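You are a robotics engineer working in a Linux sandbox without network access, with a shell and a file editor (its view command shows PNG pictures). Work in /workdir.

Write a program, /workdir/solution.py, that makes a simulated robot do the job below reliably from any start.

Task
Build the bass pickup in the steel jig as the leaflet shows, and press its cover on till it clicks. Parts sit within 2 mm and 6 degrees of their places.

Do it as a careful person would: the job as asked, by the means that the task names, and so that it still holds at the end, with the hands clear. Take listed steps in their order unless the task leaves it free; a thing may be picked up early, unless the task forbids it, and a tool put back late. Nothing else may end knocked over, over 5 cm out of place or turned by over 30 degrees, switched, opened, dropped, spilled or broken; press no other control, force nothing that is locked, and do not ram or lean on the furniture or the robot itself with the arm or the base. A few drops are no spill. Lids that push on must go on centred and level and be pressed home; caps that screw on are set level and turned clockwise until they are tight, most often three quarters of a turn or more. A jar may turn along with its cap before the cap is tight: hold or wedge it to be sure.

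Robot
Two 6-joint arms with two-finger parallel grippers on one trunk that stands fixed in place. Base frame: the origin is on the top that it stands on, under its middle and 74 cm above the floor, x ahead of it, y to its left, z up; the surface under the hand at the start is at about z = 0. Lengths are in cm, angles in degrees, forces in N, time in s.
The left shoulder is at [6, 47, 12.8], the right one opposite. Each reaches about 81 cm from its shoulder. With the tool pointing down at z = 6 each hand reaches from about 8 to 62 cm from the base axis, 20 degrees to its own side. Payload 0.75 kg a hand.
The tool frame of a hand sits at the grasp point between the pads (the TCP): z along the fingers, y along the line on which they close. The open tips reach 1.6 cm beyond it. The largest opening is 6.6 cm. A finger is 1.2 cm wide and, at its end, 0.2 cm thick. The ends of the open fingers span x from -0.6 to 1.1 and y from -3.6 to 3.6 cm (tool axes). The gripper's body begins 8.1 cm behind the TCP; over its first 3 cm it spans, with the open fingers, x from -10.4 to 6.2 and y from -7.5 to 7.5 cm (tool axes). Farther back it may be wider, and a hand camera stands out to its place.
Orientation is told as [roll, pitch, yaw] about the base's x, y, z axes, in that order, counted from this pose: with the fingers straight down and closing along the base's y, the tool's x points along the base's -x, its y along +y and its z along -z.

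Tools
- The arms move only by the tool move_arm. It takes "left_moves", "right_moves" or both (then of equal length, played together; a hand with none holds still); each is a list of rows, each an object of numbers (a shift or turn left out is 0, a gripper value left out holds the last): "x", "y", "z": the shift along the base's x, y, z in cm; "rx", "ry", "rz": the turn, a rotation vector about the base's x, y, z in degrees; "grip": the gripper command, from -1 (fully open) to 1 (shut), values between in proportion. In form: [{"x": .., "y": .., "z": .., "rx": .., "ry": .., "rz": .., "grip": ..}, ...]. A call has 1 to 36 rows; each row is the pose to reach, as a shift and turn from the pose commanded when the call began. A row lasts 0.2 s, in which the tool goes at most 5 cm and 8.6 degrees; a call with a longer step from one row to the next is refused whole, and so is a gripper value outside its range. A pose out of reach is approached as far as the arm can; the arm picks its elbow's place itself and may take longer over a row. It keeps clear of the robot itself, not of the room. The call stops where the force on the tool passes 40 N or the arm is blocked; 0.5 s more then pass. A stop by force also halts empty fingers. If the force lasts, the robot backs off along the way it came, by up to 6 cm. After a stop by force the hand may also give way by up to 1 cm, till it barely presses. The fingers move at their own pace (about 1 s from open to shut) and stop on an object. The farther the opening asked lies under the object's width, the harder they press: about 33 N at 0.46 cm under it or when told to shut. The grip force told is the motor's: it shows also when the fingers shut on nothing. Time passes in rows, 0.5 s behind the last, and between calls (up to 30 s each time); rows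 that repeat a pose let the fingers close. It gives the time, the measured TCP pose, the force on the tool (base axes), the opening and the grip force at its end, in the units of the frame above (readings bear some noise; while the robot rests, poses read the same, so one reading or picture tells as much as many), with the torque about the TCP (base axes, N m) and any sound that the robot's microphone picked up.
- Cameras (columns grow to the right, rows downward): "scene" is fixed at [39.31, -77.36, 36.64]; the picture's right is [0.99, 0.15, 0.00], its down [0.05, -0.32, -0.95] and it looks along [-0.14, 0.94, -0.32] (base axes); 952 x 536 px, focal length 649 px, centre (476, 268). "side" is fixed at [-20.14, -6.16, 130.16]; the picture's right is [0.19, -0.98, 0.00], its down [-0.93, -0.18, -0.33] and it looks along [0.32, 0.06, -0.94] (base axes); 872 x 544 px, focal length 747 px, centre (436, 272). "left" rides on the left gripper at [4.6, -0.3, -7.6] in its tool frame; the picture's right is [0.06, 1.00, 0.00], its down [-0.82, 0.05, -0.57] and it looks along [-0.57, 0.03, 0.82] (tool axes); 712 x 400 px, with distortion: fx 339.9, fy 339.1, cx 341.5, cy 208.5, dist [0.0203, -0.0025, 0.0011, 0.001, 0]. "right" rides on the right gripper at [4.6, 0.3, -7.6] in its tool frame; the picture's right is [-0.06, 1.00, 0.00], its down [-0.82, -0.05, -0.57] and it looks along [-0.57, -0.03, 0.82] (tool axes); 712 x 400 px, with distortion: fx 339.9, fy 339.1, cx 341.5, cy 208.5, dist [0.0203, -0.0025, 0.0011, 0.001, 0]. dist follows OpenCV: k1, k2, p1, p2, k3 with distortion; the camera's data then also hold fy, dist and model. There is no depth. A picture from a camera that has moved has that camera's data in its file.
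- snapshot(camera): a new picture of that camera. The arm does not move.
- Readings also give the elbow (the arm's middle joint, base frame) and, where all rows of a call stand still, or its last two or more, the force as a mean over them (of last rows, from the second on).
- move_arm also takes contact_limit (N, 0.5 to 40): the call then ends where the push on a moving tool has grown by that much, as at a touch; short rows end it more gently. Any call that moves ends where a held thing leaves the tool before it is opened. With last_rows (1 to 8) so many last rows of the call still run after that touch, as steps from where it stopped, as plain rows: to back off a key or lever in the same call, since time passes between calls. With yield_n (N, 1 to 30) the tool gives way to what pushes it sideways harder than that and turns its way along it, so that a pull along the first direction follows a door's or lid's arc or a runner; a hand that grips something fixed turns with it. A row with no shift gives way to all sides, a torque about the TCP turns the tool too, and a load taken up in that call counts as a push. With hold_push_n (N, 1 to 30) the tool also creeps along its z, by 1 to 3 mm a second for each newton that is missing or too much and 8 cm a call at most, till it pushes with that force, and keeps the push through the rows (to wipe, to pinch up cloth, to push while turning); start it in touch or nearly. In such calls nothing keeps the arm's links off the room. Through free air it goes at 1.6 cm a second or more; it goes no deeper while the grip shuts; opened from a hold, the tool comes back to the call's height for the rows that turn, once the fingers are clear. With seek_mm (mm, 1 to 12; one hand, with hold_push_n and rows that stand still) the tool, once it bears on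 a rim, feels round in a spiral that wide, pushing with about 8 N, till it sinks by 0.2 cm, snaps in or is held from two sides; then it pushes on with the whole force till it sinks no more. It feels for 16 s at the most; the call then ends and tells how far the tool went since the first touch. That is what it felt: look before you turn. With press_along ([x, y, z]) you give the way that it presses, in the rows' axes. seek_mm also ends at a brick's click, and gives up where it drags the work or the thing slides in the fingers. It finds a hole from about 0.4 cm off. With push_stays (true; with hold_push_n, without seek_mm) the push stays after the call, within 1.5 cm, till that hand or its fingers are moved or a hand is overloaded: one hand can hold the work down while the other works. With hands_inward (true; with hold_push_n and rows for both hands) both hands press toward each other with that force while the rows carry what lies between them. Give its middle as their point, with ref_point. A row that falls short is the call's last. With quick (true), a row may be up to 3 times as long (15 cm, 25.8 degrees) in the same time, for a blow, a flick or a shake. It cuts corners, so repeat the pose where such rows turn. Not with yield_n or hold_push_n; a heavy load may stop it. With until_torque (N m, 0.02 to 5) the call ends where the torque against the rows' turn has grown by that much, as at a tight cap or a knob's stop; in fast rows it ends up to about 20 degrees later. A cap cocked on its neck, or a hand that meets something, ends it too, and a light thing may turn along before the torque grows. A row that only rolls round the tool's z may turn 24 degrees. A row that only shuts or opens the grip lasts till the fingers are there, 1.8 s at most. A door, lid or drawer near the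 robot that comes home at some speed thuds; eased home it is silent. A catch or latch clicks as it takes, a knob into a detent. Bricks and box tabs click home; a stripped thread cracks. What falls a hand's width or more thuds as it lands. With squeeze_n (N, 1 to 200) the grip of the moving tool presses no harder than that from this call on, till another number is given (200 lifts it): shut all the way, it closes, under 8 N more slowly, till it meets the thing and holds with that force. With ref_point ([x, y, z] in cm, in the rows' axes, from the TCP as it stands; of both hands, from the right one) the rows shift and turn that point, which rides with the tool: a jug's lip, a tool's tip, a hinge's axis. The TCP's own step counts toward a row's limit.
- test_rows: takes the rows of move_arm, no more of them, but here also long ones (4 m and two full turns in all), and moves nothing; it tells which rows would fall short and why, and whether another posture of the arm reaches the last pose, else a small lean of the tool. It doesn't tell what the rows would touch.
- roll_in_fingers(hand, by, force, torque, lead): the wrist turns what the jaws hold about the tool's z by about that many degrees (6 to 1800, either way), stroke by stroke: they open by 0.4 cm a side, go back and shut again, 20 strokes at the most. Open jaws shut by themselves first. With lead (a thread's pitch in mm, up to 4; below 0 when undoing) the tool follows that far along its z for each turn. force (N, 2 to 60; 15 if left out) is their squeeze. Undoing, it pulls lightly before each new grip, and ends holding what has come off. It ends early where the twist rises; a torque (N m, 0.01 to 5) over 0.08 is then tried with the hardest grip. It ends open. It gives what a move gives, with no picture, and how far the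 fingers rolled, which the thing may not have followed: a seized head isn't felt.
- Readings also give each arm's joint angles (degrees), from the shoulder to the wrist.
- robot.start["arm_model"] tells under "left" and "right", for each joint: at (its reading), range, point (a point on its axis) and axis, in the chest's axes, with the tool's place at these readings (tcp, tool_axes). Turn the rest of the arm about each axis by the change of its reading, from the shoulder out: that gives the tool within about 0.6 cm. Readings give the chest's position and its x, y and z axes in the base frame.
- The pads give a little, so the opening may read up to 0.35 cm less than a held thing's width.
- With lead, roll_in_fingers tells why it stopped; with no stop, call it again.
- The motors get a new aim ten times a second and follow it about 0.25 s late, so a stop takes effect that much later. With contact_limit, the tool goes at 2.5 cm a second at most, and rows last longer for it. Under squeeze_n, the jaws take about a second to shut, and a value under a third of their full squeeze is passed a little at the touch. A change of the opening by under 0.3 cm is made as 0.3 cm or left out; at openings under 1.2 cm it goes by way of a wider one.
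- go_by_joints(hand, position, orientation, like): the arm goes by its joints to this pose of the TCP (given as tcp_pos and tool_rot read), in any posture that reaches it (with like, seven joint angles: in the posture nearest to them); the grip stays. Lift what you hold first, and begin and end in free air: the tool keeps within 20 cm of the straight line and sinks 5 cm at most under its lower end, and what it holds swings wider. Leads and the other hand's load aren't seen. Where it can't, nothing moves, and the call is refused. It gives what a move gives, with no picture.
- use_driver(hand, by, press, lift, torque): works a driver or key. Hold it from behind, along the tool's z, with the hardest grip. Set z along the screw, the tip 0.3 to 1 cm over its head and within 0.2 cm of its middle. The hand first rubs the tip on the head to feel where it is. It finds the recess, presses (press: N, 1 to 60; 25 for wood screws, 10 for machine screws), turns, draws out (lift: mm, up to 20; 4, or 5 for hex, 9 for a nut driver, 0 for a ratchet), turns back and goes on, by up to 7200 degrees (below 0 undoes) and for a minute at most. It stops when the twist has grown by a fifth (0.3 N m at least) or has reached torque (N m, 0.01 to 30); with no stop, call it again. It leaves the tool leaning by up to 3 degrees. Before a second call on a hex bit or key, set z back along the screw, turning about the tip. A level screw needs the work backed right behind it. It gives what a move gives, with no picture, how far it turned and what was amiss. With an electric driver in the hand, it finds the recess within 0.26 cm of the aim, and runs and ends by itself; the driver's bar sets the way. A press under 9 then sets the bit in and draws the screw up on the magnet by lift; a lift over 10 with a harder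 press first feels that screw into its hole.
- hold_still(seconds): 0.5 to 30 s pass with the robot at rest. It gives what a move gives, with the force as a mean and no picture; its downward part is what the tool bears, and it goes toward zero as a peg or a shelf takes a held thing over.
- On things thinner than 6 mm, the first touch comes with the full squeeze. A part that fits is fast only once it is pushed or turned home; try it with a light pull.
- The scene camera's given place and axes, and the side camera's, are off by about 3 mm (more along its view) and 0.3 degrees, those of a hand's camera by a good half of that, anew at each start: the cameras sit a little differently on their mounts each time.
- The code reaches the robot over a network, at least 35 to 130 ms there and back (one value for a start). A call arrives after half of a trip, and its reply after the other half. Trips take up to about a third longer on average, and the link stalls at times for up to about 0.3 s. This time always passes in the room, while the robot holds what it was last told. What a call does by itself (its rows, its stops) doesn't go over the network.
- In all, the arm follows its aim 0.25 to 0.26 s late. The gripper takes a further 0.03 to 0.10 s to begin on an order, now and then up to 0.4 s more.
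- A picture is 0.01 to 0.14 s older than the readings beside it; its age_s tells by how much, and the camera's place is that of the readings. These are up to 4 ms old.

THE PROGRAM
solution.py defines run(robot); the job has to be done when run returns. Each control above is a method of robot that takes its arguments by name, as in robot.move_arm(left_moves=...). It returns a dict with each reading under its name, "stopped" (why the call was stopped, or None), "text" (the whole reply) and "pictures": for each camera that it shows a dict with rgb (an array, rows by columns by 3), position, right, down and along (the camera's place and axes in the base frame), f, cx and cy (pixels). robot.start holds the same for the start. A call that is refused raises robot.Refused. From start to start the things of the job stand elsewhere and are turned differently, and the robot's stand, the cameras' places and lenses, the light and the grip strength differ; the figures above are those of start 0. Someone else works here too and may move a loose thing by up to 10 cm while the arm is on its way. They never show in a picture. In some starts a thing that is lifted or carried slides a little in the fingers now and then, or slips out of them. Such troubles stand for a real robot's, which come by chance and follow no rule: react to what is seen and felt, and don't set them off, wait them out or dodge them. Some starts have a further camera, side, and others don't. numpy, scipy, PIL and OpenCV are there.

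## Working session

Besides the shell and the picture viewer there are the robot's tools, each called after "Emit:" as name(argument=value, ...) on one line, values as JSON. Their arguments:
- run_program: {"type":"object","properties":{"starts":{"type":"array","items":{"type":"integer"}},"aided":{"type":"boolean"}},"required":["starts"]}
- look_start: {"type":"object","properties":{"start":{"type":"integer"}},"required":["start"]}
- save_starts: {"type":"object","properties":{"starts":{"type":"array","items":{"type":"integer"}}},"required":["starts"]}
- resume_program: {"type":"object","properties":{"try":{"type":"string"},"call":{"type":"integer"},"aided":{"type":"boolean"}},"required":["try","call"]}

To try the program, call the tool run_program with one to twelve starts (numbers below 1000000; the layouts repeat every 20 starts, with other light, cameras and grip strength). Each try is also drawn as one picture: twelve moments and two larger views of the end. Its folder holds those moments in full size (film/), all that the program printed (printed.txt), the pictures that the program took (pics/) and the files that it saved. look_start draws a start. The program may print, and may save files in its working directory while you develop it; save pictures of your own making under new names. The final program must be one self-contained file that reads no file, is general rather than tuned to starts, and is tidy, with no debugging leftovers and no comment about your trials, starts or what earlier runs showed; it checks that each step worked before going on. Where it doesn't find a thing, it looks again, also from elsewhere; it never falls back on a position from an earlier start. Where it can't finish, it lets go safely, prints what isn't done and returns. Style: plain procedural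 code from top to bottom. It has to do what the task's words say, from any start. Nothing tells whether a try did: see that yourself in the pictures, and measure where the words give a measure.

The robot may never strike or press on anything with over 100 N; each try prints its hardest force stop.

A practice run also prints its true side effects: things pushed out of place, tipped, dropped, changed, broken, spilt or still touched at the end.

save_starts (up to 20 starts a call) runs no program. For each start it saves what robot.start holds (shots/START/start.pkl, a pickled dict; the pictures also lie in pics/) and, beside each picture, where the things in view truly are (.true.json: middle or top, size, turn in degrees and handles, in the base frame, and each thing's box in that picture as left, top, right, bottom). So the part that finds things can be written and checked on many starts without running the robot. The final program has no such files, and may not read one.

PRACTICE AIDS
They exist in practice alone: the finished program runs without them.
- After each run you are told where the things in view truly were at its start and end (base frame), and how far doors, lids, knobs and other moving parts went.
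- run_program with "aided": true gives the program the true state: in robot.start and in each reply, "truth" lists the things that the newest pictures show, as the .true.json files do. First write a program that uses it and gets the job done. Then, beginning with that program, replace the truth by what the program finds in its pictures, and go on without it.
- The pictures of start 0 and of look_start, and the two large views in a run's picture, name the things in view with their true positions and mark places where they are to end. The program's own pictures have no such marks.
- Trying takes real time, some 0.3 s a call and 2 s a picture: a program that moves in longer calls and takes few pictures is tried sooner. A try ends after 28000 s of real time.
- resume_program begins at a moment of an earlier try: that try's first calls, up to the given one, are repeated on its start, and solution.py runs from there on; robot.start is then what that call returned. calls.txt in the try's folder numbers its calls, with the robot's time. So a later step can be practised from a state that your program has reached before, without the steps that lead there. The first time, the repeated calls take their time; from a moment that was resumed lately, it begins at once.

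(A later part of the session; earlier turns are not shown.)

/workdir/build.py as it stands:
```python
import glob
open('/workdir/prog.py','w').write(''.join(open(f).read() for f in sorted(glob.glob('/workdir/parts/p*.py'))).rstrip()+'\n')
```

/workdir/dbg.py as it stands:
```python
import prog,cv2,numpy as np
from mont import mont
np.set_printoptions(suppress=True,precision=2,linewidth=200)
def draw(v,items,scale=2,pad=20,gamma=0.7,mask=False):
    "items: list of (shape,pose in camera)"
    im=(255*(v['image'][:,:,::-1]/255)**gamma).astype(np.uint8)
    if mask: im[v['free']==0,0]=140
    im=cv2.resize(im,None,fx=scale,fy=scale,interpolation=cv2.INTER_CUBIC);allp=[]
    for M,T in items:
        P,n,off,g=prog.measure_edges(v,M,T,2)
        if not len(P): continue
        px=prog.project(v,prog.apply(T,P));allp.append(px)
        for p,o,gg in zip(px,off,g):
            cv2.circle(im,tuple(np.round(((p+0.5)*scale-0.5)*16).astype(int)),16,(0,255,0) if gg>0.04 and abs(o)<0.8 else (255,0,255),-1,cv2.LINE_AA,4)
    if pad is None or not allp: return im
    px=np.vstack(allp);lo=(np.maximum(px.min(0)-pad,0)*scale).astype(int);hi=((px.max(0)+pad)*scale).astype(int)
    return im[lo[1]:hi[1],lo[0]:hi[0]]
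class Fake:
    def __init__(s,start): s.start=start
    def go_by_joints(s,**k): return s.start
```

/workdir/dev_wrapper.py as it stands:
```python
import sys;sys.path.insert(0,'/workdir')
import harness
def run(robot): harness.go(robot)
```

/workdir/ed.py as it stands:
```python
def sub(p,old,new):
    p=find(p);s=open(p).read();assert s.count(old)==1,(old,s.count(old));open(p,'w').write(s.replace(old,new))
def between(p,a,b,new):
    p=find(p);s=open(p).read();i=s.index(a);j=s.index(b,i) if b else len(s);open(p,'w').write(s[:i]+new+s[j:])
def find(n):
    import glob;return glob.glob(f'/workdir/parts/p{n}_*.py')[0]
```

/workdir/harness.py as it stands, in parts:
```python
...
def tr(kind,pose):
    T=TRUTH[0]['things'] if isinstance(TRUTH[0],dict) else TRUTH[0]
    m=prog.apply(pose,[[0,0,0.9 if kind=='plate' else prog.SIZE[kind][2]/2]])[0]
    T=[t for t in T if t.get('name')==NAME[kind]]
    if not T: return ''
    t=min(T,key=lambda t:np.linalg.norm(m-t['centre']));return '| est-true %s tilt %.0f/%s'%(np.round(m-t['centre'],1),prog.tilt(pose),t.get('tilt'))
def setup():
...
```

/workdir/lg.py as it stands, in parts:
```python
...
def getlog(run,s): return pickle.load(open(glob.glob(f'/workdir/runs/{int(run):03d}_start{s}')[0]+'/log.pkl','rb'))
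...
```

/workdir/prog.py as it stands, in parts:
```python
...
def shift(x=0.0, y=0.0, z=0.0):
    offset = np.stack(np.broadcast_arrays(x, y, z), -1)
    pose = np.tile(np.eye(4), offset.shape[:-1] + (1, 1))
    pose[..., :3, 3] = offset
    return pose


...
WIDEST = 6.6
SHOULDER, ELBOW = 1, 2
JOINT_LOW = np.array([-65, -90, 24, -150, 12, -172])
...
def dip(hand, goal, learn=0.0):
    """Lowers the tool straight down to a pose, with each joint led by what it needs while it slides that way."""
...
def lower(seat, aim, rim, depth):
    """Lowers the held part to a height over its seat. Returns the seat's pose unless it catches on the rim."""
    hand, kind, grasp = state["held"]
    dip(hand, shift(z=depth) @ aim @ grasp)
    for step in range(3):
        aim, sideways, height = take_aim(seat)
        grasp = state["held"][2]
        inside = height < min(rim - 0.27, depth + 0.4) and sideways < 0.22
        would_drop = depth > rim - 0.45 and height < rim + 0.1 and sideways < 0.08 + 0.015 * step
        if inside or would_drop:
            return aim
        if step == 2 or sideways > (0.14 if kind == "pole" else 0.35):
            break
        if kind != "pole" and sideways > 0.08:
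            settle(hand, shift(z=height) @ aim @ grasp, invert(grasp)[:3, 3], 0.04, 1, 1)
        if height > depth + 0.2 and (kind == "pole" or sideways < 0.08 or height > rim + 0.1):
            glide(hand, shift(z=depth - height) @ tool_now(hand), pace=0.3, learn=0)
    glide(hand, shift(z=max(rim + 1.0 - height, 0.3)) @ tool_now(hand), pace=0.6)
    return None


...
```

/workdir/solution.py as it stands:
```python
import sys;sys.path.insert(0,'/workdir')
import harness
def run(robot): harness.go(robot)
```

```bash
cd /workdir; awk '/PART cover/{f=1} f' runs/040_start56/log.txt | sed 's/off \[[^]]*\]//; s/  */ /g; s/est-true/e-t/' | cut -c1-170; python3 - <<'E'
from lg import *
L=getlog(40,50)
for k in (84,85,86,87):
    T=L[k]['truth'];T=T['things'] if isinstance(T,dict) else T
    print(k,[(t['centre'],t.get('tilt')) for t in T if t['name']=='pole piece' and t['centre'][1]<-12])
E
```

```text
 759 #422 v135 PART cover 0
 776 #426 v136 again 0.04 cover [ 23.38 -15.06 2.2 ] sh 0.98/163 | e-t [-0.2 0.1 0.1] tilt 0/0
 780 #428 v137 again 0.03 cover [ 23.38 -15.07 2.18] sh 0.94/177 | e-t [-0.2 0.1 0.1] tilt 0/0
 786 #431 v137 settle mm [0.3 0.2 0.5] [ 0.2 0. -0. ]
 788 #432 v137 picked left w 5.0 pinch [-3.18 0. 1.45] axis [ 0.28 0. -0.96] q [ 71. 49. 51. 6. 66. -20.]
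 794 #434 v138 held mm [ 0.4 0.2 -0.3] deg [-0.1 -0.2 0.3] sh 0.87/167 pinch [-3.21 -0. 1.49] w 5.0
 794 #434 v138 aim side 0.25 h 2.74 work [-0.2 -0.8 0. ] sh 0.90/48 | e-t [-0.1 0.2 0.1] tilt 1/1 F [0.4, -2.4, -3.0]
 795 #435 v138 settle mm [ 0.3 -0.3 -0.6] [ 0.1 -0.1 0.1]
 795 #436 v139 held mm [ 0.1 -0. -0. ] deg [-0. -0. -0.] sh 0.90/167 pinch [-3.22 -0. 1.49] w 5.0
 795 #436 v139 aim side 0.06 h 2.72 work [-0.1 -0.9 -0.1] sh 0.90/48 | e-t [-0. 0.2 0.2] tilt 0/0 F [-0.5, 0.1, -0.6]
 795 #436 v139 lift 0.00
 798 #438 v140 held mm [-0.1 0. 0. ] deg [0.1 0.1 0. ] sh 0.92/167 pinch [-3.21 -0. 1.49] w 5.0
 798 #438 v140 aim side 0.12 h 1.78 work [-0.1 -1.2 -0.1] sh 0.93/59 | e-t [-0. 0.3 0.1] tilt 0/0 F [-0.3, -0.6, 4.6]
 798 #438 v140 lowered True 1.65
 798 #439 v141 held mm [ 0. -0. 0.] deg [ 0. -0. 0.] sh 0.92/166 pinch [-3.21 -0. 1.49] w 5.0
 798 #439 v141 aim side 0.10 h 1.77 work [-0.4 -1.2 0.1] sh 0.96/55 | e-t [-0. 0.1 0.1] tilt 0/0 F [-0.3, -0.6, 4.6]
 801 #441 v142 held mm [ 0. -0. -0.] deg [-0. -0. 0.] sh 0.91/167 pinch [-3.21 -0. 1.49] w 5.0
 801 #441 v142 aim side 0.10 h 1.50 work [ 0. -1.3 -0.2] sh 0.98/57 | e-t [-0. 0.2 0.1] tilt 0/0 F [0.8, -2.4, 4.6]
 801 #441 v142 lift 0.00
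 804 #443 v143 held mm [-0. -0. 0.] deg [-0. 0. -0.] sh 0.88/167 pinch [-3.21 -0. 1.49] w 5.0
 804 #443 v143 aim side 0.20 h 0.88 work [-0. -1.4 0.1] sh 1.00/44 | e-t [0. 0.2 0.1] tilt 0/0 F [-0.8, 1.6, 11.5]
 805 #444 v143 settle mm [-1. 1. 0.3] [ 0.4 0.3 -0.1]
 805 #445 v144 held mm [ 0. -0. -0.] deg [-0. -0. -0.] sh 0.86/167 pinch [-3.21 -0. 1.49] w 5.0
 805 #445 v144 aim side 0.17 h 0.82 work [ 0.2 -1.3 0.4] sh 1.00/43 | e-t [0.1 0.3 0.1] tilt 0/0 F [-0.1, -1.6, -1.2]
 807 #446 v144 settle mm [ 0.1 -0.1 0.9] [ 0.1 -0.1 0.1]
 807 #447 v145 held mm [-0.1 0. 0. ] deg [ 0.1 0.1 -0. ] sh 0.86/167 pinch [-3.21 -0. 1.49] w 5.0
 807 #447 v145 aim side 0.05 h 0.78 work [-0. -1. 0.] sh 1.00/45 | e-t [-0.1 0.2 0.1] tilt 0/0 F [-1.5, 4.6, -3.1]
 810 #448 v145 lowered False 0.35
 810 #449 v146 held mm [ 0. 0. -0.] deg [ 0. -0. 0.] sh 0.91/167 pinch [-3.21 -0. 1.49] w 5.0
 810 #449 v146 aim side 0.28 h 1.84 work [-0.3 -1. -0.1] sh 0.97/39 | e-t [-0.1 0.2 0.1] tilt 0/0 F [-3.0, 6.6, -4.0]
 812 #451 v147 held mm [-0. 0. -0.] deg [ 0. 0. -0.] sh 0.92/167 pinch [-3.21 -0. 1.49] w 5.0
 812 #451 v147 aim side 0.12 h 1.56 work [ 0. -1.2 0.1] sh 1.00/49 | e-t [0. 0.2 0.1] tilt 0/0 F [0.2, -1.6, 5.4]
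 812 #451 v147 lift 0.00
 815 #453 v148 held mm [-0.3 -0.1 -0.3] deg [-0.2 0.7 -0. ] sh 0.91/167 pinch [-3.2 -0. 1.48] w 5.0
 815 #453 v148 aim side 0.26 h 0.91 work [-0. -1.3 -0.1] sh 1.00/43 | e-t [0. 0.2 0.1] tilt 0/0 F [1.2, -2.5, 14.4]
 818 #454 v148 settle mm [ 0.3 -0.4 1.7] [ 0.1 0. -0.1]
 818 #455 v149 held mm [-0.1 0. -0.1] deg [0.1 0.2 0. ] sh 0.85/167 pinch [-3.2 0. 1.49] w 5.0
 818 #455 v149 aim side 0.10 h 0.70 work [-0.5 -1.4 0.2] sh 1.00/33 | e-t [0. 0.2 0.2] tilt 0/0 F [0.9, -1.8, -1.5]
 819 #456 v149 settle mm [ 0.4 -0.9 0.2] [-0.2 0.1 0.1]
 819 #457 v150 held mm [0. 0. 0.] deg [ 0. -0. 0.] sh 0.85/167 pinch [-3.2 0. 1.49] w 5.0
 819 #457 v150 aim side 0.08 h 0.69 work [-0.4 -1.3 0.2] sh 0.95/39 | e-t [0. 0.2 0.2] tilt 0/0 F [0.6, -1.2, -1.7]
 822 #458 v150 lowered False 0.35
 822 #459 v151 held mm [ 0. -0. -0.] deg [-0.1 -0. -0. ] sh 0.92/167 pinch [-3.2 -0. 1.49] w 5.0
 822 #459 v151 aim side 0.24 h 1.85 work [-0.1 -1.1 -0.3] sh 0.95/37 | e-t [-0. 0.2 0.1] tilt 0/1 F [-1.4, 5.7, -3.4]
 825 #461 v152 held mm [-0. -0. -0.1] deg [-0. 0.1 -0. ] sh 0.92/167 pinch [-3.2 -0. 1.49] w 5.0
 825 #461 v152 aim side 0.08 h 1.63 work [-0.1 -1.1 0. ] sh 1.00/51 | e-t [0. 0.2 0.1] tilt 0/0 F [0.0, -2.8, 5.3]
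 825 #461 v152 lift 0.00
 828 #463 v153 held mm [ 0. -0. -0.] deg [-0. 0. -0.] sh 0.91/167 pinch [-3.2 0. 1.49] w 5.0
 828 #463 v153 aim side 0.20 h 0.91 work [-0. -1.4 0. ] sh 1.00/43 | e-t [0. 0.2 0.1] tilt 0/0 F [-1.2, 4.2, 10.1]
 830 #464 v153 settle mm [0. 0.2 0.9] [0.1 0.1 0.2]
 830 #465 v154 held mm [ 0. -0. 0.] deg [-0. -0. 0.] sh 0.84/167 pinch [-3.2 0. 1.49] w 5.0
 830 #465 v154 aim side 0.07 h 0.81 work [ 0.1 -1. 0.2] sh 1.00/42 | e-t [-0. 0.2 0.1] tilt 0/0 F [-1.1, 1.8, 0.2]
 833 #467 v155 held mm [-0. 0. -0.] deg [ 0. 0. -0.] sh 0.84/167 pinch [-3.2 0. 1.49] w 5.0
 833 #467 v155 aim side 0.16 h 0.54 work [-0.2 -1.2 0.1] sh 0.98/43 | e-t [0. 0.2 0.1] tilt 1/1 F [0.4, -1.2, 2.3]
 833 #467 v155 lowered True 0.35
 839 #471 v156 seated cover mm [ 0.3 -0.3 2.9] deg [ 0.2 0. -0.3] sh 0.91/153 | e-t [-0.1 0.3 0.1] tilt 0/0
 839 #471 v156 PART press 0
 850 #477 v157 PUSH 22 snap None [2.7, 5.1, 26.7] [-0.5, 0.2, 0.5]
 857 #479 v157 clicked True
84 [([18.4, -25.2, 0.9], 0), ([25.5, -26.6, 0.9], 0), ([21.9, -23.1, 0.9], 0), ([35.5, -21.1, 0.5], 90)]
85 [([18.4, -25.2, 0.9], 0), ([25.5, -26.6, 0.9], 0), ([21.9, -23.1, 0.9], 0), ([35.5, -21.1, 0.5], 90)]
86 [([18.4, -25.2, 0.9], 0), ([25.5, -26.6, 0.9], 0), ([14.6, -21.8, 0.9], 0), ([35.5, -21.1, 0.5], 90)]
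87 [([18.4, -25.2, 0.9], 0), ([25.5, -26.6, 0.9], 0), ([14.6, -21.8, 0.9], 0), ([35.5, -21.1, 0.5], 90)]
```

```bash
cd /workdir; cat > e6.py <<'E'
from ed import *
sub(7,'''    dip(hand, shift(z=depth) @ aim @ grasp)
    for step in range(3):
''','''    dip(hand, shift(z=depth) @ aim @ grasp)
    tries, play = (2, 0.14) if kind == "pole" else (4, 0.35)
    for step in range(tries + 1):
''')
sub(7,'''sideways < 0.08 + 0.015 * step
''','''sideways < 0.08 + 0.015 * min(step, 2)
''')
sub(7,'''        if step == 2 or sideways > (0.14 if kind == "pole" else 0.35):
''','''        if step == tries or sideways > play:
''')
sub(2,'SHOULDER, ELBOW = 1, 2','SHOULDER = 1')
E
python3 e6.py; python3 build.py; cp dev_wrapper.py solution.py; cat st.py | head -40
```

```text
import glob,re,sys,collections,numpy as np
C=collections.Counter();side=collections.defaultdict(list)
for r in sys.argv[1:]:
  for f in sorted(glob.glob(f'runs/{int(r):03d}*/log.txt')):
    T=open(f).read().split('\n');kind=None
    for i,l in enumerate(T):
        if 'PART' in l: kind=l.split()[-2]
        if 'lowered' in l:
            ok='True' in l;C[kind,ok]+=1
            m=re.search(r'side (\S+) h (\S+)',T[i-1])
            if m: side[kind].append(float(m.group(1)))
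            if not ok: print(f[5:-8],kind,l.split()[0],l.split()[2],l.split()[-1],re.sub(r'work.*\|','',T[i-1])[16:90])
print(sorted(C.items()));print({k:np.percentile(np.minimum(v,9),[50,75,90,97]).round(2) for k,v in side.items()})
```

Emit:
run_program(starts=[61,62,64,65,69,71,72,77,78,68,79,74], aided=true)

```text
start 61: the program ran to its end; ended at 819 s after 416 calls; force stops 0; side effects: none; picture: runs/041_start61/film.png
truly, at the start (base frame, cm): base plate middle [35.3, 33.1, 1.8], turned 113.0 degrees; ferrite bar middle [17.9, 28.9, 2.0], turned -95.0 degrees; wound coil middle [26.7, 20.9, 1.6], turned 157.0 degrees; ferrite bar middle [22.5, 28.4, 2.0], turned -95.0 degrees; wound coil middle [23.3, 36.8, 1.6], turned -26.0 degrees; pole piece middle [19.9, -8.0, 1.8], turned -95.0 degrees; pole piece middle [11.1, -21.6, 0.9], turned 111.0 degrees; pole piece middle [19.6, -24.3, 0.9], turned -69.0 degrees; pole piece middle [19.4, -10.5, 1.8], turned -78.0 degrees; pole piece middle [27.4, -19.3, 1.8], turned 25.0 degrees; pole piece middle [26.8, -7.2, 1.8], turned 146.0 degrees; pole piece middle [21.8, -20.4, 1.8], turned 143.0 degrees; pole piece middle [36.0, -4.6, 1.8], turned -51.0 degrees; pickup cover middle [38.5, -20.1, 1.9], turned -34.0 degrees; pole board middle [27.0, -12.5, 0.7], turned -90.0 degrees; steel pickup jig middle [25.0, 8.0, 1.0], turned -90.0 degrees
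truly, at the end (base frame, cm): base plate middle [25.0, 8.0, 2.6], turned -90.0 degrees; ferrite bar middle [26.1, 8.0, 2.4], turned 90.0 degrees; wound coil middle [23.9, 8.0, 3.5], turned 90.0 degrees; ferrite bar middle [23.8, 8.0, 2.4], turned -90.0 degrees; wound coil middle [26.1, 8.0, 3.5], turned 90.0 degrees; pole piece middle [23.8, 10.7, 3.7], turned 178.0 degrees; pole piece middle [26.1, 8.9, 3.7], turned 26.0 degrees; pole piece middle [26.1, 7.1, 3.7], turned -153.0 degrees; pole piece middle [23.8, 7.1, 3.7], turned -49.0 degrees; pole piece middle [23.8, 8.9, 3.7], turned -62.0 degrees; pole piece middle [23.8, 5.3, 3.7], turned 148.0 degrees; pole piece middle [26.1, 5.3, 3.7], turned 57.0 degrees; pole piece middle [26.1, 10.7, 3.7], turned 96.0 degrees; pickup cover middle [25.0, 8.0, 3.2], turned 90.0 degrees; coil board middle [27.7, 28.0, 0.8], turned -95.0 degrees; pole board middle [27.0, -12.5, 0.7], turned -90.0 degrees
The pickup is built and its cover has clicked home.
end t 819.0 real 863 built 14 calls 416 pics 126

start 62: the program ran to its end; ended at 793 s after 417 calls; force stops 0; side effects: none; picture: runs/041_start62/film.png
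truly, at the start (base frame, cm): base plate middle [37.6, 14.0, 1.5], turned 1.0 degrees; ferrite bar middle [22.2, 23.5, 2.0], turned -90.0 degrees; wound coil middle [44.4, 22.5, 1.6], turned -75.0 degrees; ferrite bar middle [26.8, 23.5, 2.0], turned -90.0 degrees; wound coil middle [35.0, 23.5, 1.6], turned -90.0 degrees; pole piece middle [26.4, -21.9, 1.8], turned -25.0 degrees; pole piece middle [13.4, -27.4, 0.9], turned 78.0 degrees; pole piece middle [20.5, -22.3, 1.8], turned -22.0 degrees; pole piece middle [20.3, -17.8, 1.8], turned 35.0 degrees; pole piece middle [34.8, -10.0, 1.8], turned -155.0 degrees; pole piece middle [37.2, -15.7, 1.8], turned -21.0 degrees; pole piece middle [43.2, -14.2, 1.8], turned -79.0 degrees; pole piece middle [33.5, -24.0, 1.8], turned -132.0 degrees; pickup cover middle [41.0, -23.4, 2.1], turned -140.0 degrees; pole board middle [32.0, -17.5, 0.7], turned -90.0 degrees; steel pickup jig middle [30.0, 3.0, 1.0], turned -90.0 degrees
truly, at the end (base frame, cm): base plate middle [30.0, 3.0, 2.6], turned -90.0 degrees; ferrite bar middle [28.8, 3.0, 2.4], turned -90.0 degrees; wound coil middle [31.1, 3.0, 3.5], turned -90.0 degrees; ferrite bar middle [31.1, 3.0, 2.4], turned -90.0 degrees; wound coil middle [28.8, 3.0, 3.5], turned -90.0 degrees; pole piece middle [28.8, 2.1, 3.7], turned -120.0 degrees; pole piece middle [31.1, 5.7, 3.7], turned -40.0 degrees; pole piece middle [31.1, 3.9, 3.7], turned -117.0 degrees; pole piece middle [31.1, 2.1, 3.7], turned -57.0 degrees; pole piece middle [28.8, 0.3, 3.7], turned 159.0 degrees; pole piece middle [31.1, 0.3, 3.7], turned -118.0 degrees; pole piece middle [28.8, 5.7, 3.7], turned 127.0 degrees; pole piece middle [28.8, 3.9, 3.7], turned 22.0 degrees; pickup cover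 middle [30.0, 3.0, 3.2], turned -90.0 degrees; coil board middle [32.0, 23.5, 0.8], turned -90.0 degrees; pole board middle [32.0, -17.5, 0.7], turned -90.0 degrees
The pickup is built and its cover has clicked home.
end t 793.4 real 852 built 14 calls 417 pics 131

start 64: the program ran to its end; ended at 841 s after 440 calls; force stops 0; side effects: none; picture: runs/041_start64/film.png
truly, at the start (base frame, cm): base plate middle [26.0, 31.9, 1.8], turned 1.0 degrees; ferrite bar middle [12.2, 23.5, 2.0], turned -90.0 degrees; wound coil middle [28.9, 14.3, 1.3], turned 17.0 degrees; ferrite bar middle [16.8, 23.5, 2.0], turned -90.0 degrees; wound coil middle [25.0, 23.5, 1.6], turned -90.0 degrees; pole piece middle [17.4, -22.2, 1.8], turned 129.0 degrees; pole piece middle [8.6, -28.6, 0.9], turned 4.0 degrees; pole piece middle [4.4, -22.1, 0.9], turned 33.0 degrees; pole piece middle [11.6, -17.0, 1.8], turned -178.0 degrees; pole piece middle [21.5, -14.4, 1.8], turned -82.0 degrees; pole piece middle [28.3, -8.1, 0.5], turned 175.0 degrees; pole piece middle [22.8, -9.6, 1.8], turned -105.0 degrees; pole piece middle [35.2, -21.2, 0.9], turned -64.0 degrees; pickup cover middle [24.6, -20.0, 2.1], turned 1.0 degrees; leaflet middle [46.5, 4.1, 13.3], turned -91.0 degrees; steel pickup jig middle [20.0, 3.0, 1.0], turned -90.0 degrees
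truly, at the end (base frame, cm): base plate middle [20.0, 3.0, 2.6], turned -90.0 degrees; ferrite bar middle [21.2, 3.1, 2.4], turned -90.0 degrees; wound coil middle [21.2, 3.1, 3.5], turned -90.0 degrees; ferrite bar middle [18.9, 3.0, 2.4], turned 90.0 degrees; wound coil middle [18.9, 3.1, 3.5], turned 90.0 degrees; pole piece middle [21.1, 3.9, 3.7], turned 35.0 degrees; pole piece middle [18.9, 5.8, 3.7], turned -119.0 degrees; pole piece middle [21.2, 0.3, 3.7], turned -56.0 degrees; pole piece middle [18.9, 3.9, 3.7], turned 91.0 degrees; pole piece middle [18.9, 2.1, 3.7], turned -64.0 degrees; pole piece middle [21.1, 5.8, 3.7], turned -90.0 degrees; pole piece middle [18.9, 0.3, 3.7], turned -150.0 degrees; pole piece middle [21.2, 2.1, 3.7], turned -85.0 degrees; pickup cover middle [20.0, 3.0, 3.2], turned -90.0 degrees; coil board middle [22.0, 23.5, 0.8], turned -90.0 degrees; pole board middle [20.4, -17.1, 0.7], turned -95.0 degrees
the right arm was stopped: stopped in row 7 (right hand): the held thing left the tool; the commanded pose is now the measured one
The pickup is built and its cover has clicked home.
end t 840.5 real 887 built 14 calls 440 pics 130

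start 65: the program ran to its end; ended at 764 s after 414 calls; force stops 0; side effects: none; picture: runs/041_start65/film.png
truly, at the start (base frame, cm): base plate middle [43.4, 25.0, 1.8], turned 34.0 degrees; ferrite bar middle [22.2, 18.5, 2.0], turned -90.0 degrees; wound coil middle [26.3, 11.1, 1.6], turned 150.0 degrees; ferrite bar middle [26.8, 18.5, 2.0], turned -90.0 degrees; wound coil middle [38.1, 13.3, 1.6], turned 95.0 degrees; pole piece middle [25.8, -31.7, 0.9], turned -94.0 degrees; pole piece middle [24.3, -29.0, 1.8], turned 68.0 degrees; pole piece middle [16.2, -30.3, 0.9], turned -176.0 degrees; pole piece middle [23.6, -35.3, 0.9], turned -5.0 degrees; pole piece middle [26.3, -13.0, 0.9], turned -123.0 degrees; pole piece middle [32.8, -17.7, 1.8], turned 81.0 degrees; pole piece middle [33.5, -14.8, 1.8], turned 43.0 degrees; pole piece middle [31.4, -21.7, 1.8], turned -137.0 degrees; pickup cover middle [41.0, -27.8, 2.1], turned 0.0 degrees; pole board middle [32.0, -22.5, 0.7], turned -90.0 degrees; steel pickup jig middle [30.0, -2.0, 1.0], turned -90.0 degrees
truly, at the end (base frame, cm): base plate middle [30.0, -1.9, 2.6], turned 90.0 degrees; ferrite bar middle [31.2, -2.0, 2.4], turned -90.0 degrees; wound coil middle [31.2, -1.9, 3.5], turned -90.0 degrees; ferrite bar middle [28.9, -2.0, 2.4], turned -90.0 degrees; wound coil middle [28.9, -1.9, 3.5], turned -90.0 degrees; pole piece middle [31.2, -1.0, 3.7], turned 86.0 degrees; pole piece middle [31.2, -4.6, 3.7], turned 154.0 degrees; pole piece middle [31.2, 0.8, 3.7], turned 32.0 degrees; pole piece middle [31.2, -2.8, 3.7], turned 86.0 degrees; pole piece middle [29.0, -2.9, 3.7], turned 58.0 degrees; pole piece middle [29.0, -4.6, 3.7], turned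 122.0 degrees; pole piece middle [29.0, -1.1, 3.7], turned 130.0 degrees; pole piece middle [29.0, 0.8, 3.7], turned 129.0 degrees; pickup cover middle [30.0, -1.9, 3.2], turned -90.0 degrees; pole board middle [32.0, -22.5, 0.7], turned -90.0 degrees; coil board middle [32.0, 18.5, 0.8], turned -90.0 degrees
The pickup is built and its cover has clicked home.
end t 764.2 real 863 built 14 calls 414 pics 131

start 69: the program ran to its end; ended at 731 s after 389 calls; force stops 0; side effects: none; picture: runs/041_start69/film.png
truly, at the start (base frame, cm): base plate middle [32.2, 25.3, 1.8], turned -4.0 degrees; ferrite bar middle [17.2, 18.5, 2.0], turned -90.0 degrees; wound coil middle [21.3, 28.0, 1.1], turned 0.0 degrees; ferrite bar middle [21.8, 18.5, 2.0], turned -90.0 degrees; wound coil middle [18.2, 11.0, 1.6], turned 25.0 degrees; pole piece middle [28.0, -12.9, 0.9], turned 77.0 degrees; pole piece middle [11.3, -20.7, 0.9], turned -59.0 degrees; pole piece middle [10.6, -25.1, 0.9], turned -22.0 degrees; pole piece middle [20.0, -35.1, 0.9], turned 32.0 degrees; pole piece middle [40.3, -14.1, 0.9], turned -159.0 degrees; pole piece middle [29.5, -29.7, 1.8], turned 11.0 degrees; pole piece middle [25.6, -30.2, 1.8], turned -87.0 degrees; pole piece middle [38.6, -28.5, 1.8], turned 141.0 degrees; pickup cover middle [29.9, -20.4, 2.1], turned -70.0 degrees; pole board middle [27.0, -22.5, 0.7], turned -90.0 degrees; leaflet middle [52.5, -2.0, 13.3], turned -90.0 degrees
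truly, at the end (base frame, cm): base plate middle [25.0, -1.9, 2.6], turned 90.0 degrees; ferrite bar middle [26.2, -2.0, 2.4], turned -90.0 degrees; wound coil middle [23.9, -1.9, 3.5], turned 90.0 degrees; ferrite bar middle [23.9, -1.9, 2.4], turned -90.0 degrees; wound coil middle [26.2, -1.9, 3.5], turned 90.0 degrees; pole piece middle [24.0, 0.7, 3.7], turned 80.0 degrees; pole piece middle [26.2, 0.8, 3.7], turned -148.0 degrees; pole piece middle [26.2, -1.0, 3.7], turned 60.0 degrees; pole piece middle [26.2, -2.8, 3.7], turned 80.0 degrees; pole piece middle [26.2, -4.6, 3.7], turned 120.0 degrees; pole piece middle [24.0, -2.9, 3.7], turned 98.0 degrees; pole piece middle [24.0, -4.6, 3.7], turned 1.0 degrees; pole piece middle [24.0, -1.1, 3.7], turned 155.0 degrees; pickup cover middle [25.0, -1.9, 3.2], turned -90.0 degrees; pole board middle [27.0, -22.5, 0.7], turned -90.0 degrees; coil board middle [27.0, 18.5, 0.8], turned -90.0 degrees
The pickup is built and its cover has clicked home.
end t 731.4 real 832 built 14 calls 389 pics 127

start 71: the program ran to its end; ended at 758 s after 401 calls; force stops 0; side effects: none; picture: runs/041_start71/film.png
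truly, at the start (base frame, cm): base plate middle [25.8, 15.2, 1.8], turned 6.0 degrees; ferrite bar middle [22.2, 23.5, 2.0], turned -90.0 degrees; wound coil middle [29.7, 32.9, 1.3], turned -12.0 degrees; ferrite bar middle [26.8, 23.5, 2.0], turned -90.0 degrees; wound coil middle [18.8, 32.8, 1.2], turned -179.0 degrees; pole piece middle [31.1, -18.6, 1.8], turned 1.0 degrees; pole piece middle [16.7, -20.1, 0.9], turned -165.0 degrees; pole piece middle [23.4, -28.5, 0.9], turned -73.0 degrees; pole piece middle [14.7, -23.7, 0.9], turned -45.0 degrees; pole piece middle [30.6, -10.9, 1.8], turned 134.0 degrees; pole piece middle [34.8, -26.8, 0.9], turned -127.0 degrees; pole piece middle [24.5, -11.2, 1.8], turned -75.0 degrees; pole piece middle [27.1, -8.2, 0.9], turned 127.0 degrees; pickup cover middle [41.2, -12.3, 2.1], turned -167.0 degrees; pole board middle [32.0, -17.5, 0.7], turned -90.0 degrees; steel pickup jig middle [30.0, 3.0, 1.0], turned -90.0 degrees
truly, at the end (base frame, cm): base plate middle [30.0, 3.1, 2.6], turned -90.0 degrees; ferrite bar middle [28.9, 3.1, 2.4], turned -90.0 degrees; wound coil middle [31.2, 3.1, 3.5], turned 90.0 degrees; ferrite bar middle [31.2, 3.1, 2.4], turned -90.0 degrees; wound coil middle [28.9, 3.1, 3.5], turned -90.0 degrees; pole piece middle [28.9, 5.7, 3.7], turned -91.0 degrees; pole piece middle [31.2, 5.8, 3.7], turned 104.0 degrees; pole piece middle [31.2, 2.2, 3.7], turned -163.0 degrees; pole piece middle [31.2, 4.0, 3.7], turned -137.0 degrees; pole piece middle [28.9, 0.4, 3.7], turned 132.0 degrees; pole piece middle [31.2, 0.4, 3.7], turned -118.0 degrees; pole piece middle [28.9, 4.0, 3.7], turned -76.0 degrees; pole piece middle [28.9, 2.2, 3.7], turned 120.0 degrees; pickup cover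 middle [30.0, 3.1, 3.2], turned -90.0 degrees; coil board middle [32.0, 23.5, 0.8], turned -90.0 degrees; pole board middle [32.0, -17.5, 0.7], turned -90.0 degrees
The pickup is built and its cover has clicked home.
end t 758.3 real 841 built 14 calls 401 pics 131

start 72: the program ran to its end; ended at 847 s after 439 calls; force stops 0; side effects: none; picture: runs/041_start72/film.png
truly, at the start (base frame, cm): base plate middle [18.4, 31.9, 1.6], turned -5.0 degrees; ferrite bar middle [17.9, 22.6, 2.0], turned -95.0 degrees; wound coil middle [31.0, 21.1, 1.6], turned 141.0 degrees; ferrite bar middle [22.5, 22.2, 2.0], turned -95.0 degrees; wound coil middle [38.6, 30.5, 1.3], turned 42.0 degrees; pole piece middle [40.6, -10.6, 0.9], turned -70.0 degrees; pole piece middle [15.1, -15.8, 1.8], turned 57.0 degrees; pole piece middle [13.3, -20.2, 0.9], turned -124.0 degrees; pole piece middle [10.1, -18.0, 0.9], turned -134.0 degrees; pole piece middle [22.1, -8.0, 0.5], turned 60.0 degrees; pole piece middle [38.0, -27.2, 0.9], turned -78.0 degrees; pole piece middle [29.0, -23.6, 1.8], turned -145.0 degrees; pole piece middle [13.4, -7.8, 0.5], turned 88.0 degrees; pickup cover middle [34.9, -15.4, 2.1], turned -99.0 degrees; pole board middle [27.0, -17.5, 0.7], turned -90.0 degrees; leaflet middle [52.5, 3.0, 13.3], turned -90.0 degrees
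truly, at the end (base frame, cm): base plate middle [25.0, 3.1, 2.6], turned 90.0 degrees; ferrite bar middle [23.9, 3.1, 2.4], turned -90.0 degrees; wound coil middle [26.2, 3.0, 3.5], turned -90.0 degrees; ferrite bar middle [26.2, 3.0, 2.4], turned -90.0 degrees; wound coil middle [23.9, 3.0, 3.5], turned 90.0 degrees; pole piece middle [26.2, 2.1, 3.7], turned -157.0 degrees; pole piece middle [23.9, 0.4, 3.7], turned 154.0 degrees; pole piece middle [23.9, 2.2, 3.7], turned -30.0 degrees; pole piece middle [23.9, 3.9, 3.7], turned 137.0 degrees; pole piece middle [26.2, 5.8, 3.7], turned -90.0 degrees; pole piece middle [26.2, 0.3, 3.7], turned -81.0 degrees; pole piece middle [23.9, 5.7, 3.7], turned 123.0 degrees; pole piece middle [26.2, 3.9, 3.7], turned 161.0 degrees; pickup cover middle [25.0, 3.1, 3.2], turned -90.0 degrees; coil board middle [27.7, 21.7, 0.8], turned -95.0 degrees; pole board middle [27.0, -17.5, 0.7], turned -90.0 degrees
The pickup is built and its cover has clicked home.
end t 847.2 real 896 built 14 calls 439 pics 129

start 77: the program ran to its end; ended at 845 s after 417 calls; force stops 0; side effects: none; picture: runs/041_start77/film.png
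truly, at the start (base frame, cm): base plate middle [30.4, 28.3, 1.8], turned 95.0 degrees; ferrite bar middle [12.2, 23.5, 2.0], turned -90.0 degrees; wound coil middle [18.1, 31.9, 1.6], turned -173.0 degrees; ferrite bar middle [16.8, 23.5, 2.0], turned -90.0 degrees; wound coil middle [32.3, 15.4, 1.6], turned 42.0 degrees; pole piece middle [21.2, -17.9, 1.8], turned 80.0 degrees; pole piece middle [7.6, -32.4, 0.9], turned -136.0 degrees; pole piece middle [14.4, -30.0, 0.9], turned -173.0 degrees; pole piece middle [15.2, -20.0, 1.8], turned -50.0 degrees; pole piece middle [20.6, -7.9, 0.5], turned -1.0 degrees; pole piece middle [22.9, -23.4, 1.8], turned -163.0 degrees; pole piece middle [30.8, -19.9, 1.8], turned -25.0 degrees; pole piece middle [8.5, -14.1, 0.9], turned -36.0 degrees; pickup cover middle [28.6, -12.6, 2.1], turned 150.0 degrees; leaflet middle [47.5, 3.0, 13.3], turned -90.0 degrees; steel pickup jig middle [20.0, 3.0, 1.0], turned -90.0 degrees
truly, at the end (base frame, cm): base plate middle [20.0, 3.0, 2.6], turned 90.0 degrees; ferrite bar middle [18.9, 3.0, 2.4], turned -90.0 degrees; wound coil middle [21.2, 3.1, 3.5], turned -90.0 degrees; ferrite bar middle [21.2, 3.0, 2.4], turned -90.0 degrees; wound coil middle [18.9, 3.1, 3.5], turned -90.0 degrees; pole piece middle [18.9, 2.2, 3.7], turned 14.0 degrees; pole piece middle [21.2, 4.0, 3.7], turned 73.0 degrees; pole piece middle [21.2, 2.1, 3.7], turned -146.0 degrees; pole piece middle [21.2, 0.4, 3.7], turned 36.0 degrees; pole piece middle [21.2, 5.8, 3.7], turned -2.0 degrees; pole piece middle [18.9, 0.4, 3.7], turned 123.0 degrees; pole piece middle [18.9, 4.0, 3.7], turned -165.0 degrees; pole piece middle [18.9, 5.8, 3.7], turned -108.0 degrees; pickup cover middle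 [20.0, 3.0, 3.2], turned 90.0 degrees; coil board middle [22.0, 23.5, 0.8], turned -90.0 degrees; pole board middle [22.0, -17.5, 0.7], turned -90.0 degrees
The pickup is built and its cover has clicked home.
end t 844.9 real 899 built 14 calls 417 pics 129

start 78: the program ran to its end; ended at 759 s after 409 calls; force stops 0; side effects: none; picture: runs/041_start78/film.png
truly, at the start (base frame, cm): base plate middle [38.2, 9.4, 1.7], turned -77.0 degrees; ferrite bar middle [17.2, 18.5, 2.0], turned -90.0 degrees; wound coil middle [16.7, 10.6, 1.6], turned -180.0 degrees; ferrite bar middle [21.8, 18.5, 2.0], turned -90.0 degrees; wound coil middle [30.2, 13.3, 1.6], turned -87.0 degrees; pole piece middle [21.6, -21.3, 1.8], turned 27.0 degrees; pole piece middle [10.7, -22.9, 0.9], turned 118.0 degrees; pole piece middle [16.0, -30.7, 1.8], turned -25.0 degrees; pole piece middle [11.8, -34.4, 0.9], turned 121.0 degrees; pole piece middle [40.3, -13.7, 0.9], turned 179.0 degrees; pole piece middle [35.4, -29.9, 1.8], turned 1.0 degrees; pole piece middle [37.8, -18.9, 1.8], turned 19.0 degrees; pole piece middle [26.6, -16.0, 1.8], turned -50.0 degrees; pickup cover middle [28.6, -23.4, 2.1], turned 7.0 degrees; coil board middle [27.0, 18.5, 0.8], turned -90.0 degrees; pole board middle [27.0, -22.5, 0.7], turned -90.0 degrees
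truly, at the end (base frame, cm): base plate middle [25.0, -1.9, 2.6], turned -90.0 degrees; ferrite bar middle [26.2, -2.0, 2.4], turned 90.0 degrees; wound coil middle [26.2, -1.9, 3.5], turned 90.0 degrees; ferrite bar middle [23.9, -2.0, 2.4], turned -90.0 degrees; wound coil middle [23.9, -1.9, 3.5], turned -90.0 degrees; pole piece middle [23.9, -4.7, 3.7], turned 119.0 degrees; pole piece middle [26.2, -1.0, 3.7], turned -152.0 degrees; pole piece middle [26.2, -4.6, 3.7], turned 3.0 degrees; pole piece middle [26.2, -2.8, 3.7], turned 150.0 degrees; pole piece middle [23.9, 0.7, 3.7], turned 59.0 degrees; pole piece middle [26.2, 0.8, 3.7], turned 91.0 degrees; pole piece middle [23.9, -1.1, 3.7], turned 46.0 degrees; pole piece middle [23.9, -2.8, 3.7], turned 38.0 degrees; pickup cover middle [25.0, -1.9, 3.2], turned 90.0 degrees; pole board middle [26.9, -22.5, 0.7], turned -90.0 degrees; coil board middle [27.0, 18.5, 0.8], turned -90.0 degrees
The pickup is built and its cover has clicked home.
end t 759.4 real 842 built 14 calls 409 pics 128

start 68: the program ran to its end; ended at 1068 s after 595 calls; force stops 0; side effects: none; picture: runs/041_start68/film.png
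truly, at the start (base frame, cm): base plate middle [43.0, 34.4, 1.8], turned -179.0 degrees; ferrite bar middle [22.2, 28.5, 2.0], turned -90.0 degrees; wound coil middle [21.9, 20.1, 1.6], turned -167.0 degrees; ferrite bar middle [26.8, 28.5, 2.0], turned -90.0 degrees; wound coil middle [42.8, 23.2, 1.6], turned -54.0 degrees; pole piece middle [36.3, -4.9, 1.8], turned 150.0 degrees; pole piece middle [18.9, -20.9, 0.9], turned -87.0 degrees; pole piece middle [24.5, -22.9, 0.9], turned 93.0 degrees; pole piece middle [21.8, -15.6, 1.8], turned 83.0 degrees; pole piece middle [42.2, -5.3, 1.8], turned 145.0 degrees; pole piece middle [45.5, -8.2, 0.5], turned -95.0 degrees; pole piece middle [32.1, -12.0, 1.8], turned -70.0 degrees; pole piece middle [42.6, -15.9, 1.8], turned -145.0 degrees; pickup cover middle [38.0, -12.5, 2.1], turned -90.0 degrees; pole board middle [32.0, -12.5, 0.7], turned -90.0 degrees; steel pickup jig middle [30.0, 8.0, 1.0], turned -90.0 degrees
truly, at the end (base frame, cm): base plate middle [30.0, 8.0, 2.6], turned 90.0 degrees; ferrite bar middle [28.8, 8.0, 2.4], turned -90.0 degrees; wound coil middle [28.8, 8.0, 3.5], turned -90.0 degrees; ferrite bar middle [31.1, 8.0, 2.4], turned -90.0 degrees; wound coil middle [31.1, 8.0, 3.5], turned -90.0 degrees; pole piece middle [28.8, 5.3, 3.7], turned 149.0 degrees; pole piece middle [31.1, 7.1, 3.7], turned -8.0 degrees; pole piece middle [28.8, 10.7, 3.7], turned 0.0 degrees; pole piece middle [31.1, 5.3, 3.7], turned 5.0 degrees; pole piece middle [28.8, 7.1, 3.7], turned 126.0 degrees; pole piece middle [31.2, 10.7, 3.7], turned -28.0 degrees; pole piece middle [28.8, 8.9, 3.7], turned -119.0 degrees; pole piece middle [31.1, 8.9, 3.7], turned 171.0 degrees; pickup cover middle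 [38.0, -12.5, 2.1], turned -90.0 degrees; coil board middle [32.0, 28.5, 0.8], turned -90.0 degrees; pole board middle [32.0, -12.5, 0.7], turned -90.0 degrees
Not done: pole 8, cover 1, pressing the cover home.
end t 1068.1 real 1032 built 12 calls 595 pics 210

start 79: the program ran to its end; ended at 970 s after 485 calls; force stops 0; side effects: none; picture: runs/041_start79/film.png
truly, at the start (base frame, cm): base plate middle [30.8, 23.5, 1.8], turned -90.0 degrees; ferrite bar middle [12.2, 23.5, 2.0], turned -90.0 degrees; wound coil middle [29.8, 14.1, 1.1], turned -180.0 degrees; ferrite bar middle [16.8, 23.5, 2.0], turned -90.0 degrees; wound coil middle [35.8, 30.7, 0.7], turned 89.0 degrees; pole piece middle [19.0, -17.1, 1.8], turned -41.0 degrees; pole piece middle [2.7, -23.9, 0.9], turned 53.0 degrees; pole piece middle [6.4, -28.1, 0.9], turned 58.0 degrees; pole piece middle [8.8, -18.9, 0.9], turned -144.0 degrees; pole piece middle [15.6, -8.0, 0.5], turned -11.0 degrees; pole piece middle [21.4, -12.7, 1.8], turned -178.0 degrees; pole piece middle [15.3, -13.8, 1.8], turned 12.0 degrees; pole piece middle [23.8, -23.3, 1.8], turned 167.0 degrees; pickup cover middle [29.7, -12.0, 2.1], turned -134.0 degrees; leaflet middle [47.5, 3.0, 13.3], turned -90.0 degrees; steel pickup jig middle [20.0, 3.0, 1.0], turned -90.0 degrees
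truly, at the end (base frame, cm): base plate middle [20.0, 3.1, 2.6], turned 90.0 degrees; ferrite bar middle [18.8, 3.1, 2.4], turned -90.0 degrees; wound coil middle [21.1, 3.1, 3.4], turned -90.0 degrees; ferrite bar middle [21.1, 3.0, 2.4], turned -90.0 degrees; wound coil middle [18.9, 3.1, 3.5], turned -90.0 degrees; pole piece middle [18.9, 3.9, 3.7], turned -115.0 degrees; pole piece middle [21.1, 4.0, 3.7], turned -29.0 degrees; pole piece middle [21.1, 2.2, 3.7], turned -57.0 degrees; pole piece middle [21.1, 0.4, 3.7], turned 124.0 degrees; pole piece middle [21.1, 5.8, 3.7], turned -16.0 degrees; pole piece middle [18.9, 2.1, 3.7], turned -105.0 degrees; pole piece middle [18.9, 5.7, 3.7], turned -68.0 degrees; pole piece middle [18.9, 0.3, 3.7], turned -118.0 degrees; pickup cover middle [20.0, 3.1, 3.2], turned -90.0 degrees; coil board middle [22.0, 23.5, 0.8], turned -90.0 degrees; pole board middle [22.0, -17.5, 0.7], turned -90.0 degrees
the lying pole is not where it was
The pickup is built and its cover has clicked home.
end t 970.0 real 942 built 14 calls 485 pics 146

start 74: the program ran to its end; ended at 822 s after 419 calls; force stops 0; side effects: none; picture: runs/041_start74/film.png
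truly, at the start (base frame, cm): base plate middle [43.1, 34.3, 1.8], turned -78.0 degrees; ferrite bar middle [22.2, 33.5, 2.0], turned -90.0 degrees; wound coil middle [30.2, 33.5, 1.6], turned -90.0 degrees; ferrite bar middle [26.8, 33.5, 2.0], turned -90.0 degrees; wound coil middle [30.9, 43.0, 1.3], turned -167.0 degrees; pole piece middle [28.6, -11.0, 1.8], turned -98.0 degrees; pole piece middle [14.1, -10.8, 0.9], turned 102.0 degrees; pole piece middle [19.8, -19.0, 0.9], turned 77.0 degrees; pole piece middle [24.4, -9.6, 1.8], turned -117.0 degrees; pole piece middle [28.1, -15.1, 1.8], turned 33.0 degrees; pole piece middle [18.4, 1.8, 0.9], turned -89.0 degrees; pole piece middle [37.3, 0.9, 1.8], turned -109.0 degrees; pole piece middle [33.5, -1.2, 1.8], turned -4.0 degrees; pickup cover middle [35.0, -12.6, 2.1], turned -68.0 degrees; pole board middle [32.0, -7.5, 0.7], turned -90.0 degrees; steel pickup jig middle [30.0, 13.0, 1.0], turned -90.0 degrees
truly, at the end (base frame, cm): base plate middle [30.0, 13.0, 2.6], turned -90.0 degrees; ferrite bar middle [31.1, 13.0, 2.4], turned 90.0 degrees; wound coil middle [28.8, 13.0, 3.5], turned -90.0 degrees; ferrite bar middle [28.8, 13.0, 2.4], turned 90.0 degrees; wound coil middle [31.1, 13.0, 3.5], turned -90.0 degrees; pole piece middle [28.8, 12.1, 3.7], turned -149.0 degrees; pole piece middle [31.1, 13.9, 3.7], turned 158.0 degrees; pole piece middle [28.9, 15.7, 3.7], turned 92.0 degrees; pole piece middle [31.1, 15.7, 3.7], turned -154.0 degrees; pole piece middle [28.8, 13.9, 3.7], turned 30.0 degrees; pole piece middle [31.1, 12.1, 3.7], turned 1.0 degrees; pole piece middle [31.1, 10.3, 3.7], turned -59.0 degrees; pole piece middle [28.8, 10.3, 3.7], turned 41.0 degrees; pickup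 cover middle [30.0, 13.0, 3.2], turned 90.0 degrees; coil board middle [32.0, 33.5, 0.8], turned -90.0 degrees; steel pickup jig middle [30.0, 13.0, 1.0], turned -90.0 degrees
the pole is not where it was
The pickup is built and its cover has clicked home.
end t 822.2 real 876 built 14 calls 419 pics 133
```

```bash
cd /workdir; grep -n "PART pole 7" runs/041_start68/log.txt | head -3; awk '/PART pole 6/{f=1} f' runs/041_start68/log.txt | grep -v lift | sed 's/off \[[^]]*\]//; s/  */ /g; s/est-true/e-t/' | cut -c1-190 | tail -42; python3 st.py 41
```

```text
199: 681 #373 v119 PART pole 7
206: 727 #391 v121 PART pole 7
213: 760 #405 v123 PART pole 7
 681 #373 v119 hole [ 0.9 -1.18] True
 681 #373 v119 PART pole 7
 695 #378 v120 again 0.10 lying pole [46.1 -8.29 0.5 ] sh 0.00/0 | e-t [ 0.6 -0.1 -0. ] tilt 0/90
 698 #380 v121 again 0.08 lying pole [46.14 -8.25 0.44] sh 0.00/0 | e-t [ 0.6 -0. -0.1] tilt 0/90
 702 #383 v121 settle mm [-0.3 -0.2 -1.2] [0.1 0.2 0.1]
 704 #384 v121 picked right w 0.82 pinch [-0.03 0. 0.35] axis [-0. 0. -1.] q [ 44. 48. 55. 1. 78. -128.]
 704 #384 v121 place lying pole [ 49. -22.] -90
 722 #389 v121 settle mm [-0.2 -0.5 -0.7] [-0. 0. -0.2]
 727 #391 v121 PART pole 7
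 732 #393 v122 again 0.06 lying pole [ 48.97 -22.05 0.47] sh 0.00/0 | e-t [ 0.6 -0. -0. ] tilt 0/90
 734 #395 v123 again 0.02 lying pole [ 48.98 -22.07 0.47] sh 0.00/0 | e-t [ 0.6 -0.1 -0. ] tilt 0/90
 739 #398 v123 settle mm [ 0.8 -0.4 -0.9] [-0. -0.1 -0.3]
 741 #399 v123 picked right w 0.82 pinch [-0.04 0. 0.52] axis [-0.59 0. -0.81] q [15. 30. 97. 47. 53. 77.]
 741 #399 v123 place pole [ 49. -24.] 90
 756 #403 v123 settle mm [-1. -0.8 -0.7] [-0.1 -0.1 0. ]
 760 #405 v123 PART pole 7
 767 #408 v124 again 0.11 pole [ 49.09 -24.07 0.9 ] sh 0.00/0 | e-t [ 0.6 -0.1 0. ] tilt 0/180
 770 #410 v125 again 0.00 pole [ 49.08 -24.07 0.9 ] sh 0.00/0 | e-t [ 0.6 -0.1 0. ] tilt 0/180
 776 #414 v125 settle mm [-0.3 -0.3 -0.3] [-0.2 0.1 -0.1]
 777 #415 v125 picked right w 0.82 pinch [0.01 0. 1.42] axis [-0.41 0. -0.91] q [ 38. 35. 81. -24. 71. -73.]
 789 #419 v126 held mm [-0.1 0. 0. ] deg [ 0. 0. -0.] sh 0.80/56 pinch [ 0.02 -0. 1.42] w 0.8
 789 #419 v126 aim side 2.35 h 2.13 top 0.80 -0.01 work [0.1 0.6 0.3] sh 0.84/153 | e-t [0.6 0. 0.1] tilt 1/179 F [1.7, 2.7, 0.1]
 793 #422 v127 aim side 0.07 h 1.74 top 0.59 -0.01 work [-0. 0.5 0. ] sh 0.70/225 | e-t [0.6 0. 0.1] tilt 0/180 F [-0.6, -2.4, 1.9]
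 796 #424 v128 aim side 0.04 h 0.94 top 0.59 -0.01 work [0.1 0.5 0.2] sh 0.67/227 | e-t [0.6 0. 0.1] tilt 0/180 F [2.6, 4.1, 4.5]
 796 #424 v128 lowered True 0.85
 798 #426 v129 aim side 0.05 h 0.37 top 0.57 -0.01 work [0.5 0.3 0. ] sh 0.63/222 | e-t [0.5 0.1 0.1] tilt 0/180 F [3.2, 3.2, 5.5]
 798 #426 v129 lowered True 0.20
 806 #430 v130 hole [ 2.7 -1.18] True
 813 #433 v131 hole [-2.7 1.18] True
 813 #433 v131 hole [-0.9 1.18] True
 813 #433 v131 hole [0.9 1.18] True
 813 #433 v131 hole [2.7 1.18] True
 813 #433 v131 hole [-2.7 -1.18] True
 813 #433 v131 hole [-0.9 -1.18] True
 813 #433 v131 hole [ 0.9 -1.18] True
 813 #433 v131 hole [ 2.7 -1.18] False
 819 #435 v132 hole [ 2.7 -1.18] False
 819 #435 v132 reviewed pole [0, 1, 2, 3, 4, 5, 6]
 819 #435 v132 PART pole 7
 903 #492 v160 searched ('pole', 1) co[ 38.5 -12.5 2.2]0.92
 978 #536 v181 searched ('pole', 2) co[ 38.5 -12.5 2.2]0.92
1065 #594 v209 searched ('pole', 3) co[ 38.5 -12.5 2.2]0.92
041_start68 bar 270 v49 0.20 aim side 0.80 h 1.09   est-true [0.6 0.  0.1] tilt 5/4 F [3.0, -2.8, 0.3]
041_start79 pole 577 v94 0.85 aim side 0.25 h 1.26 top 0.76 -0.01  est-true [ 0.4 -0.5 -0.1] tilt 1/4 F 
[(('bar', False), 1), (('bar', True), 24), (('coil', True), 24), (('cover', True), 22), (('plate', True), 12), (('pole', False), 1), (('pole', True), 192)]
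{'plate': array([0.04, 0.06, 0.07, 0.08]), 'bar': array([0.05, 0.06, 0.07, 0.27]), 'coil': array([0.04, 0.07, 0.09, 0.1 ]), 'pole': array([0.04, 0.06, 0.08, 0.1 ]), 'cover': array([0.08, 0.09, 0.12, 0.15])}
```

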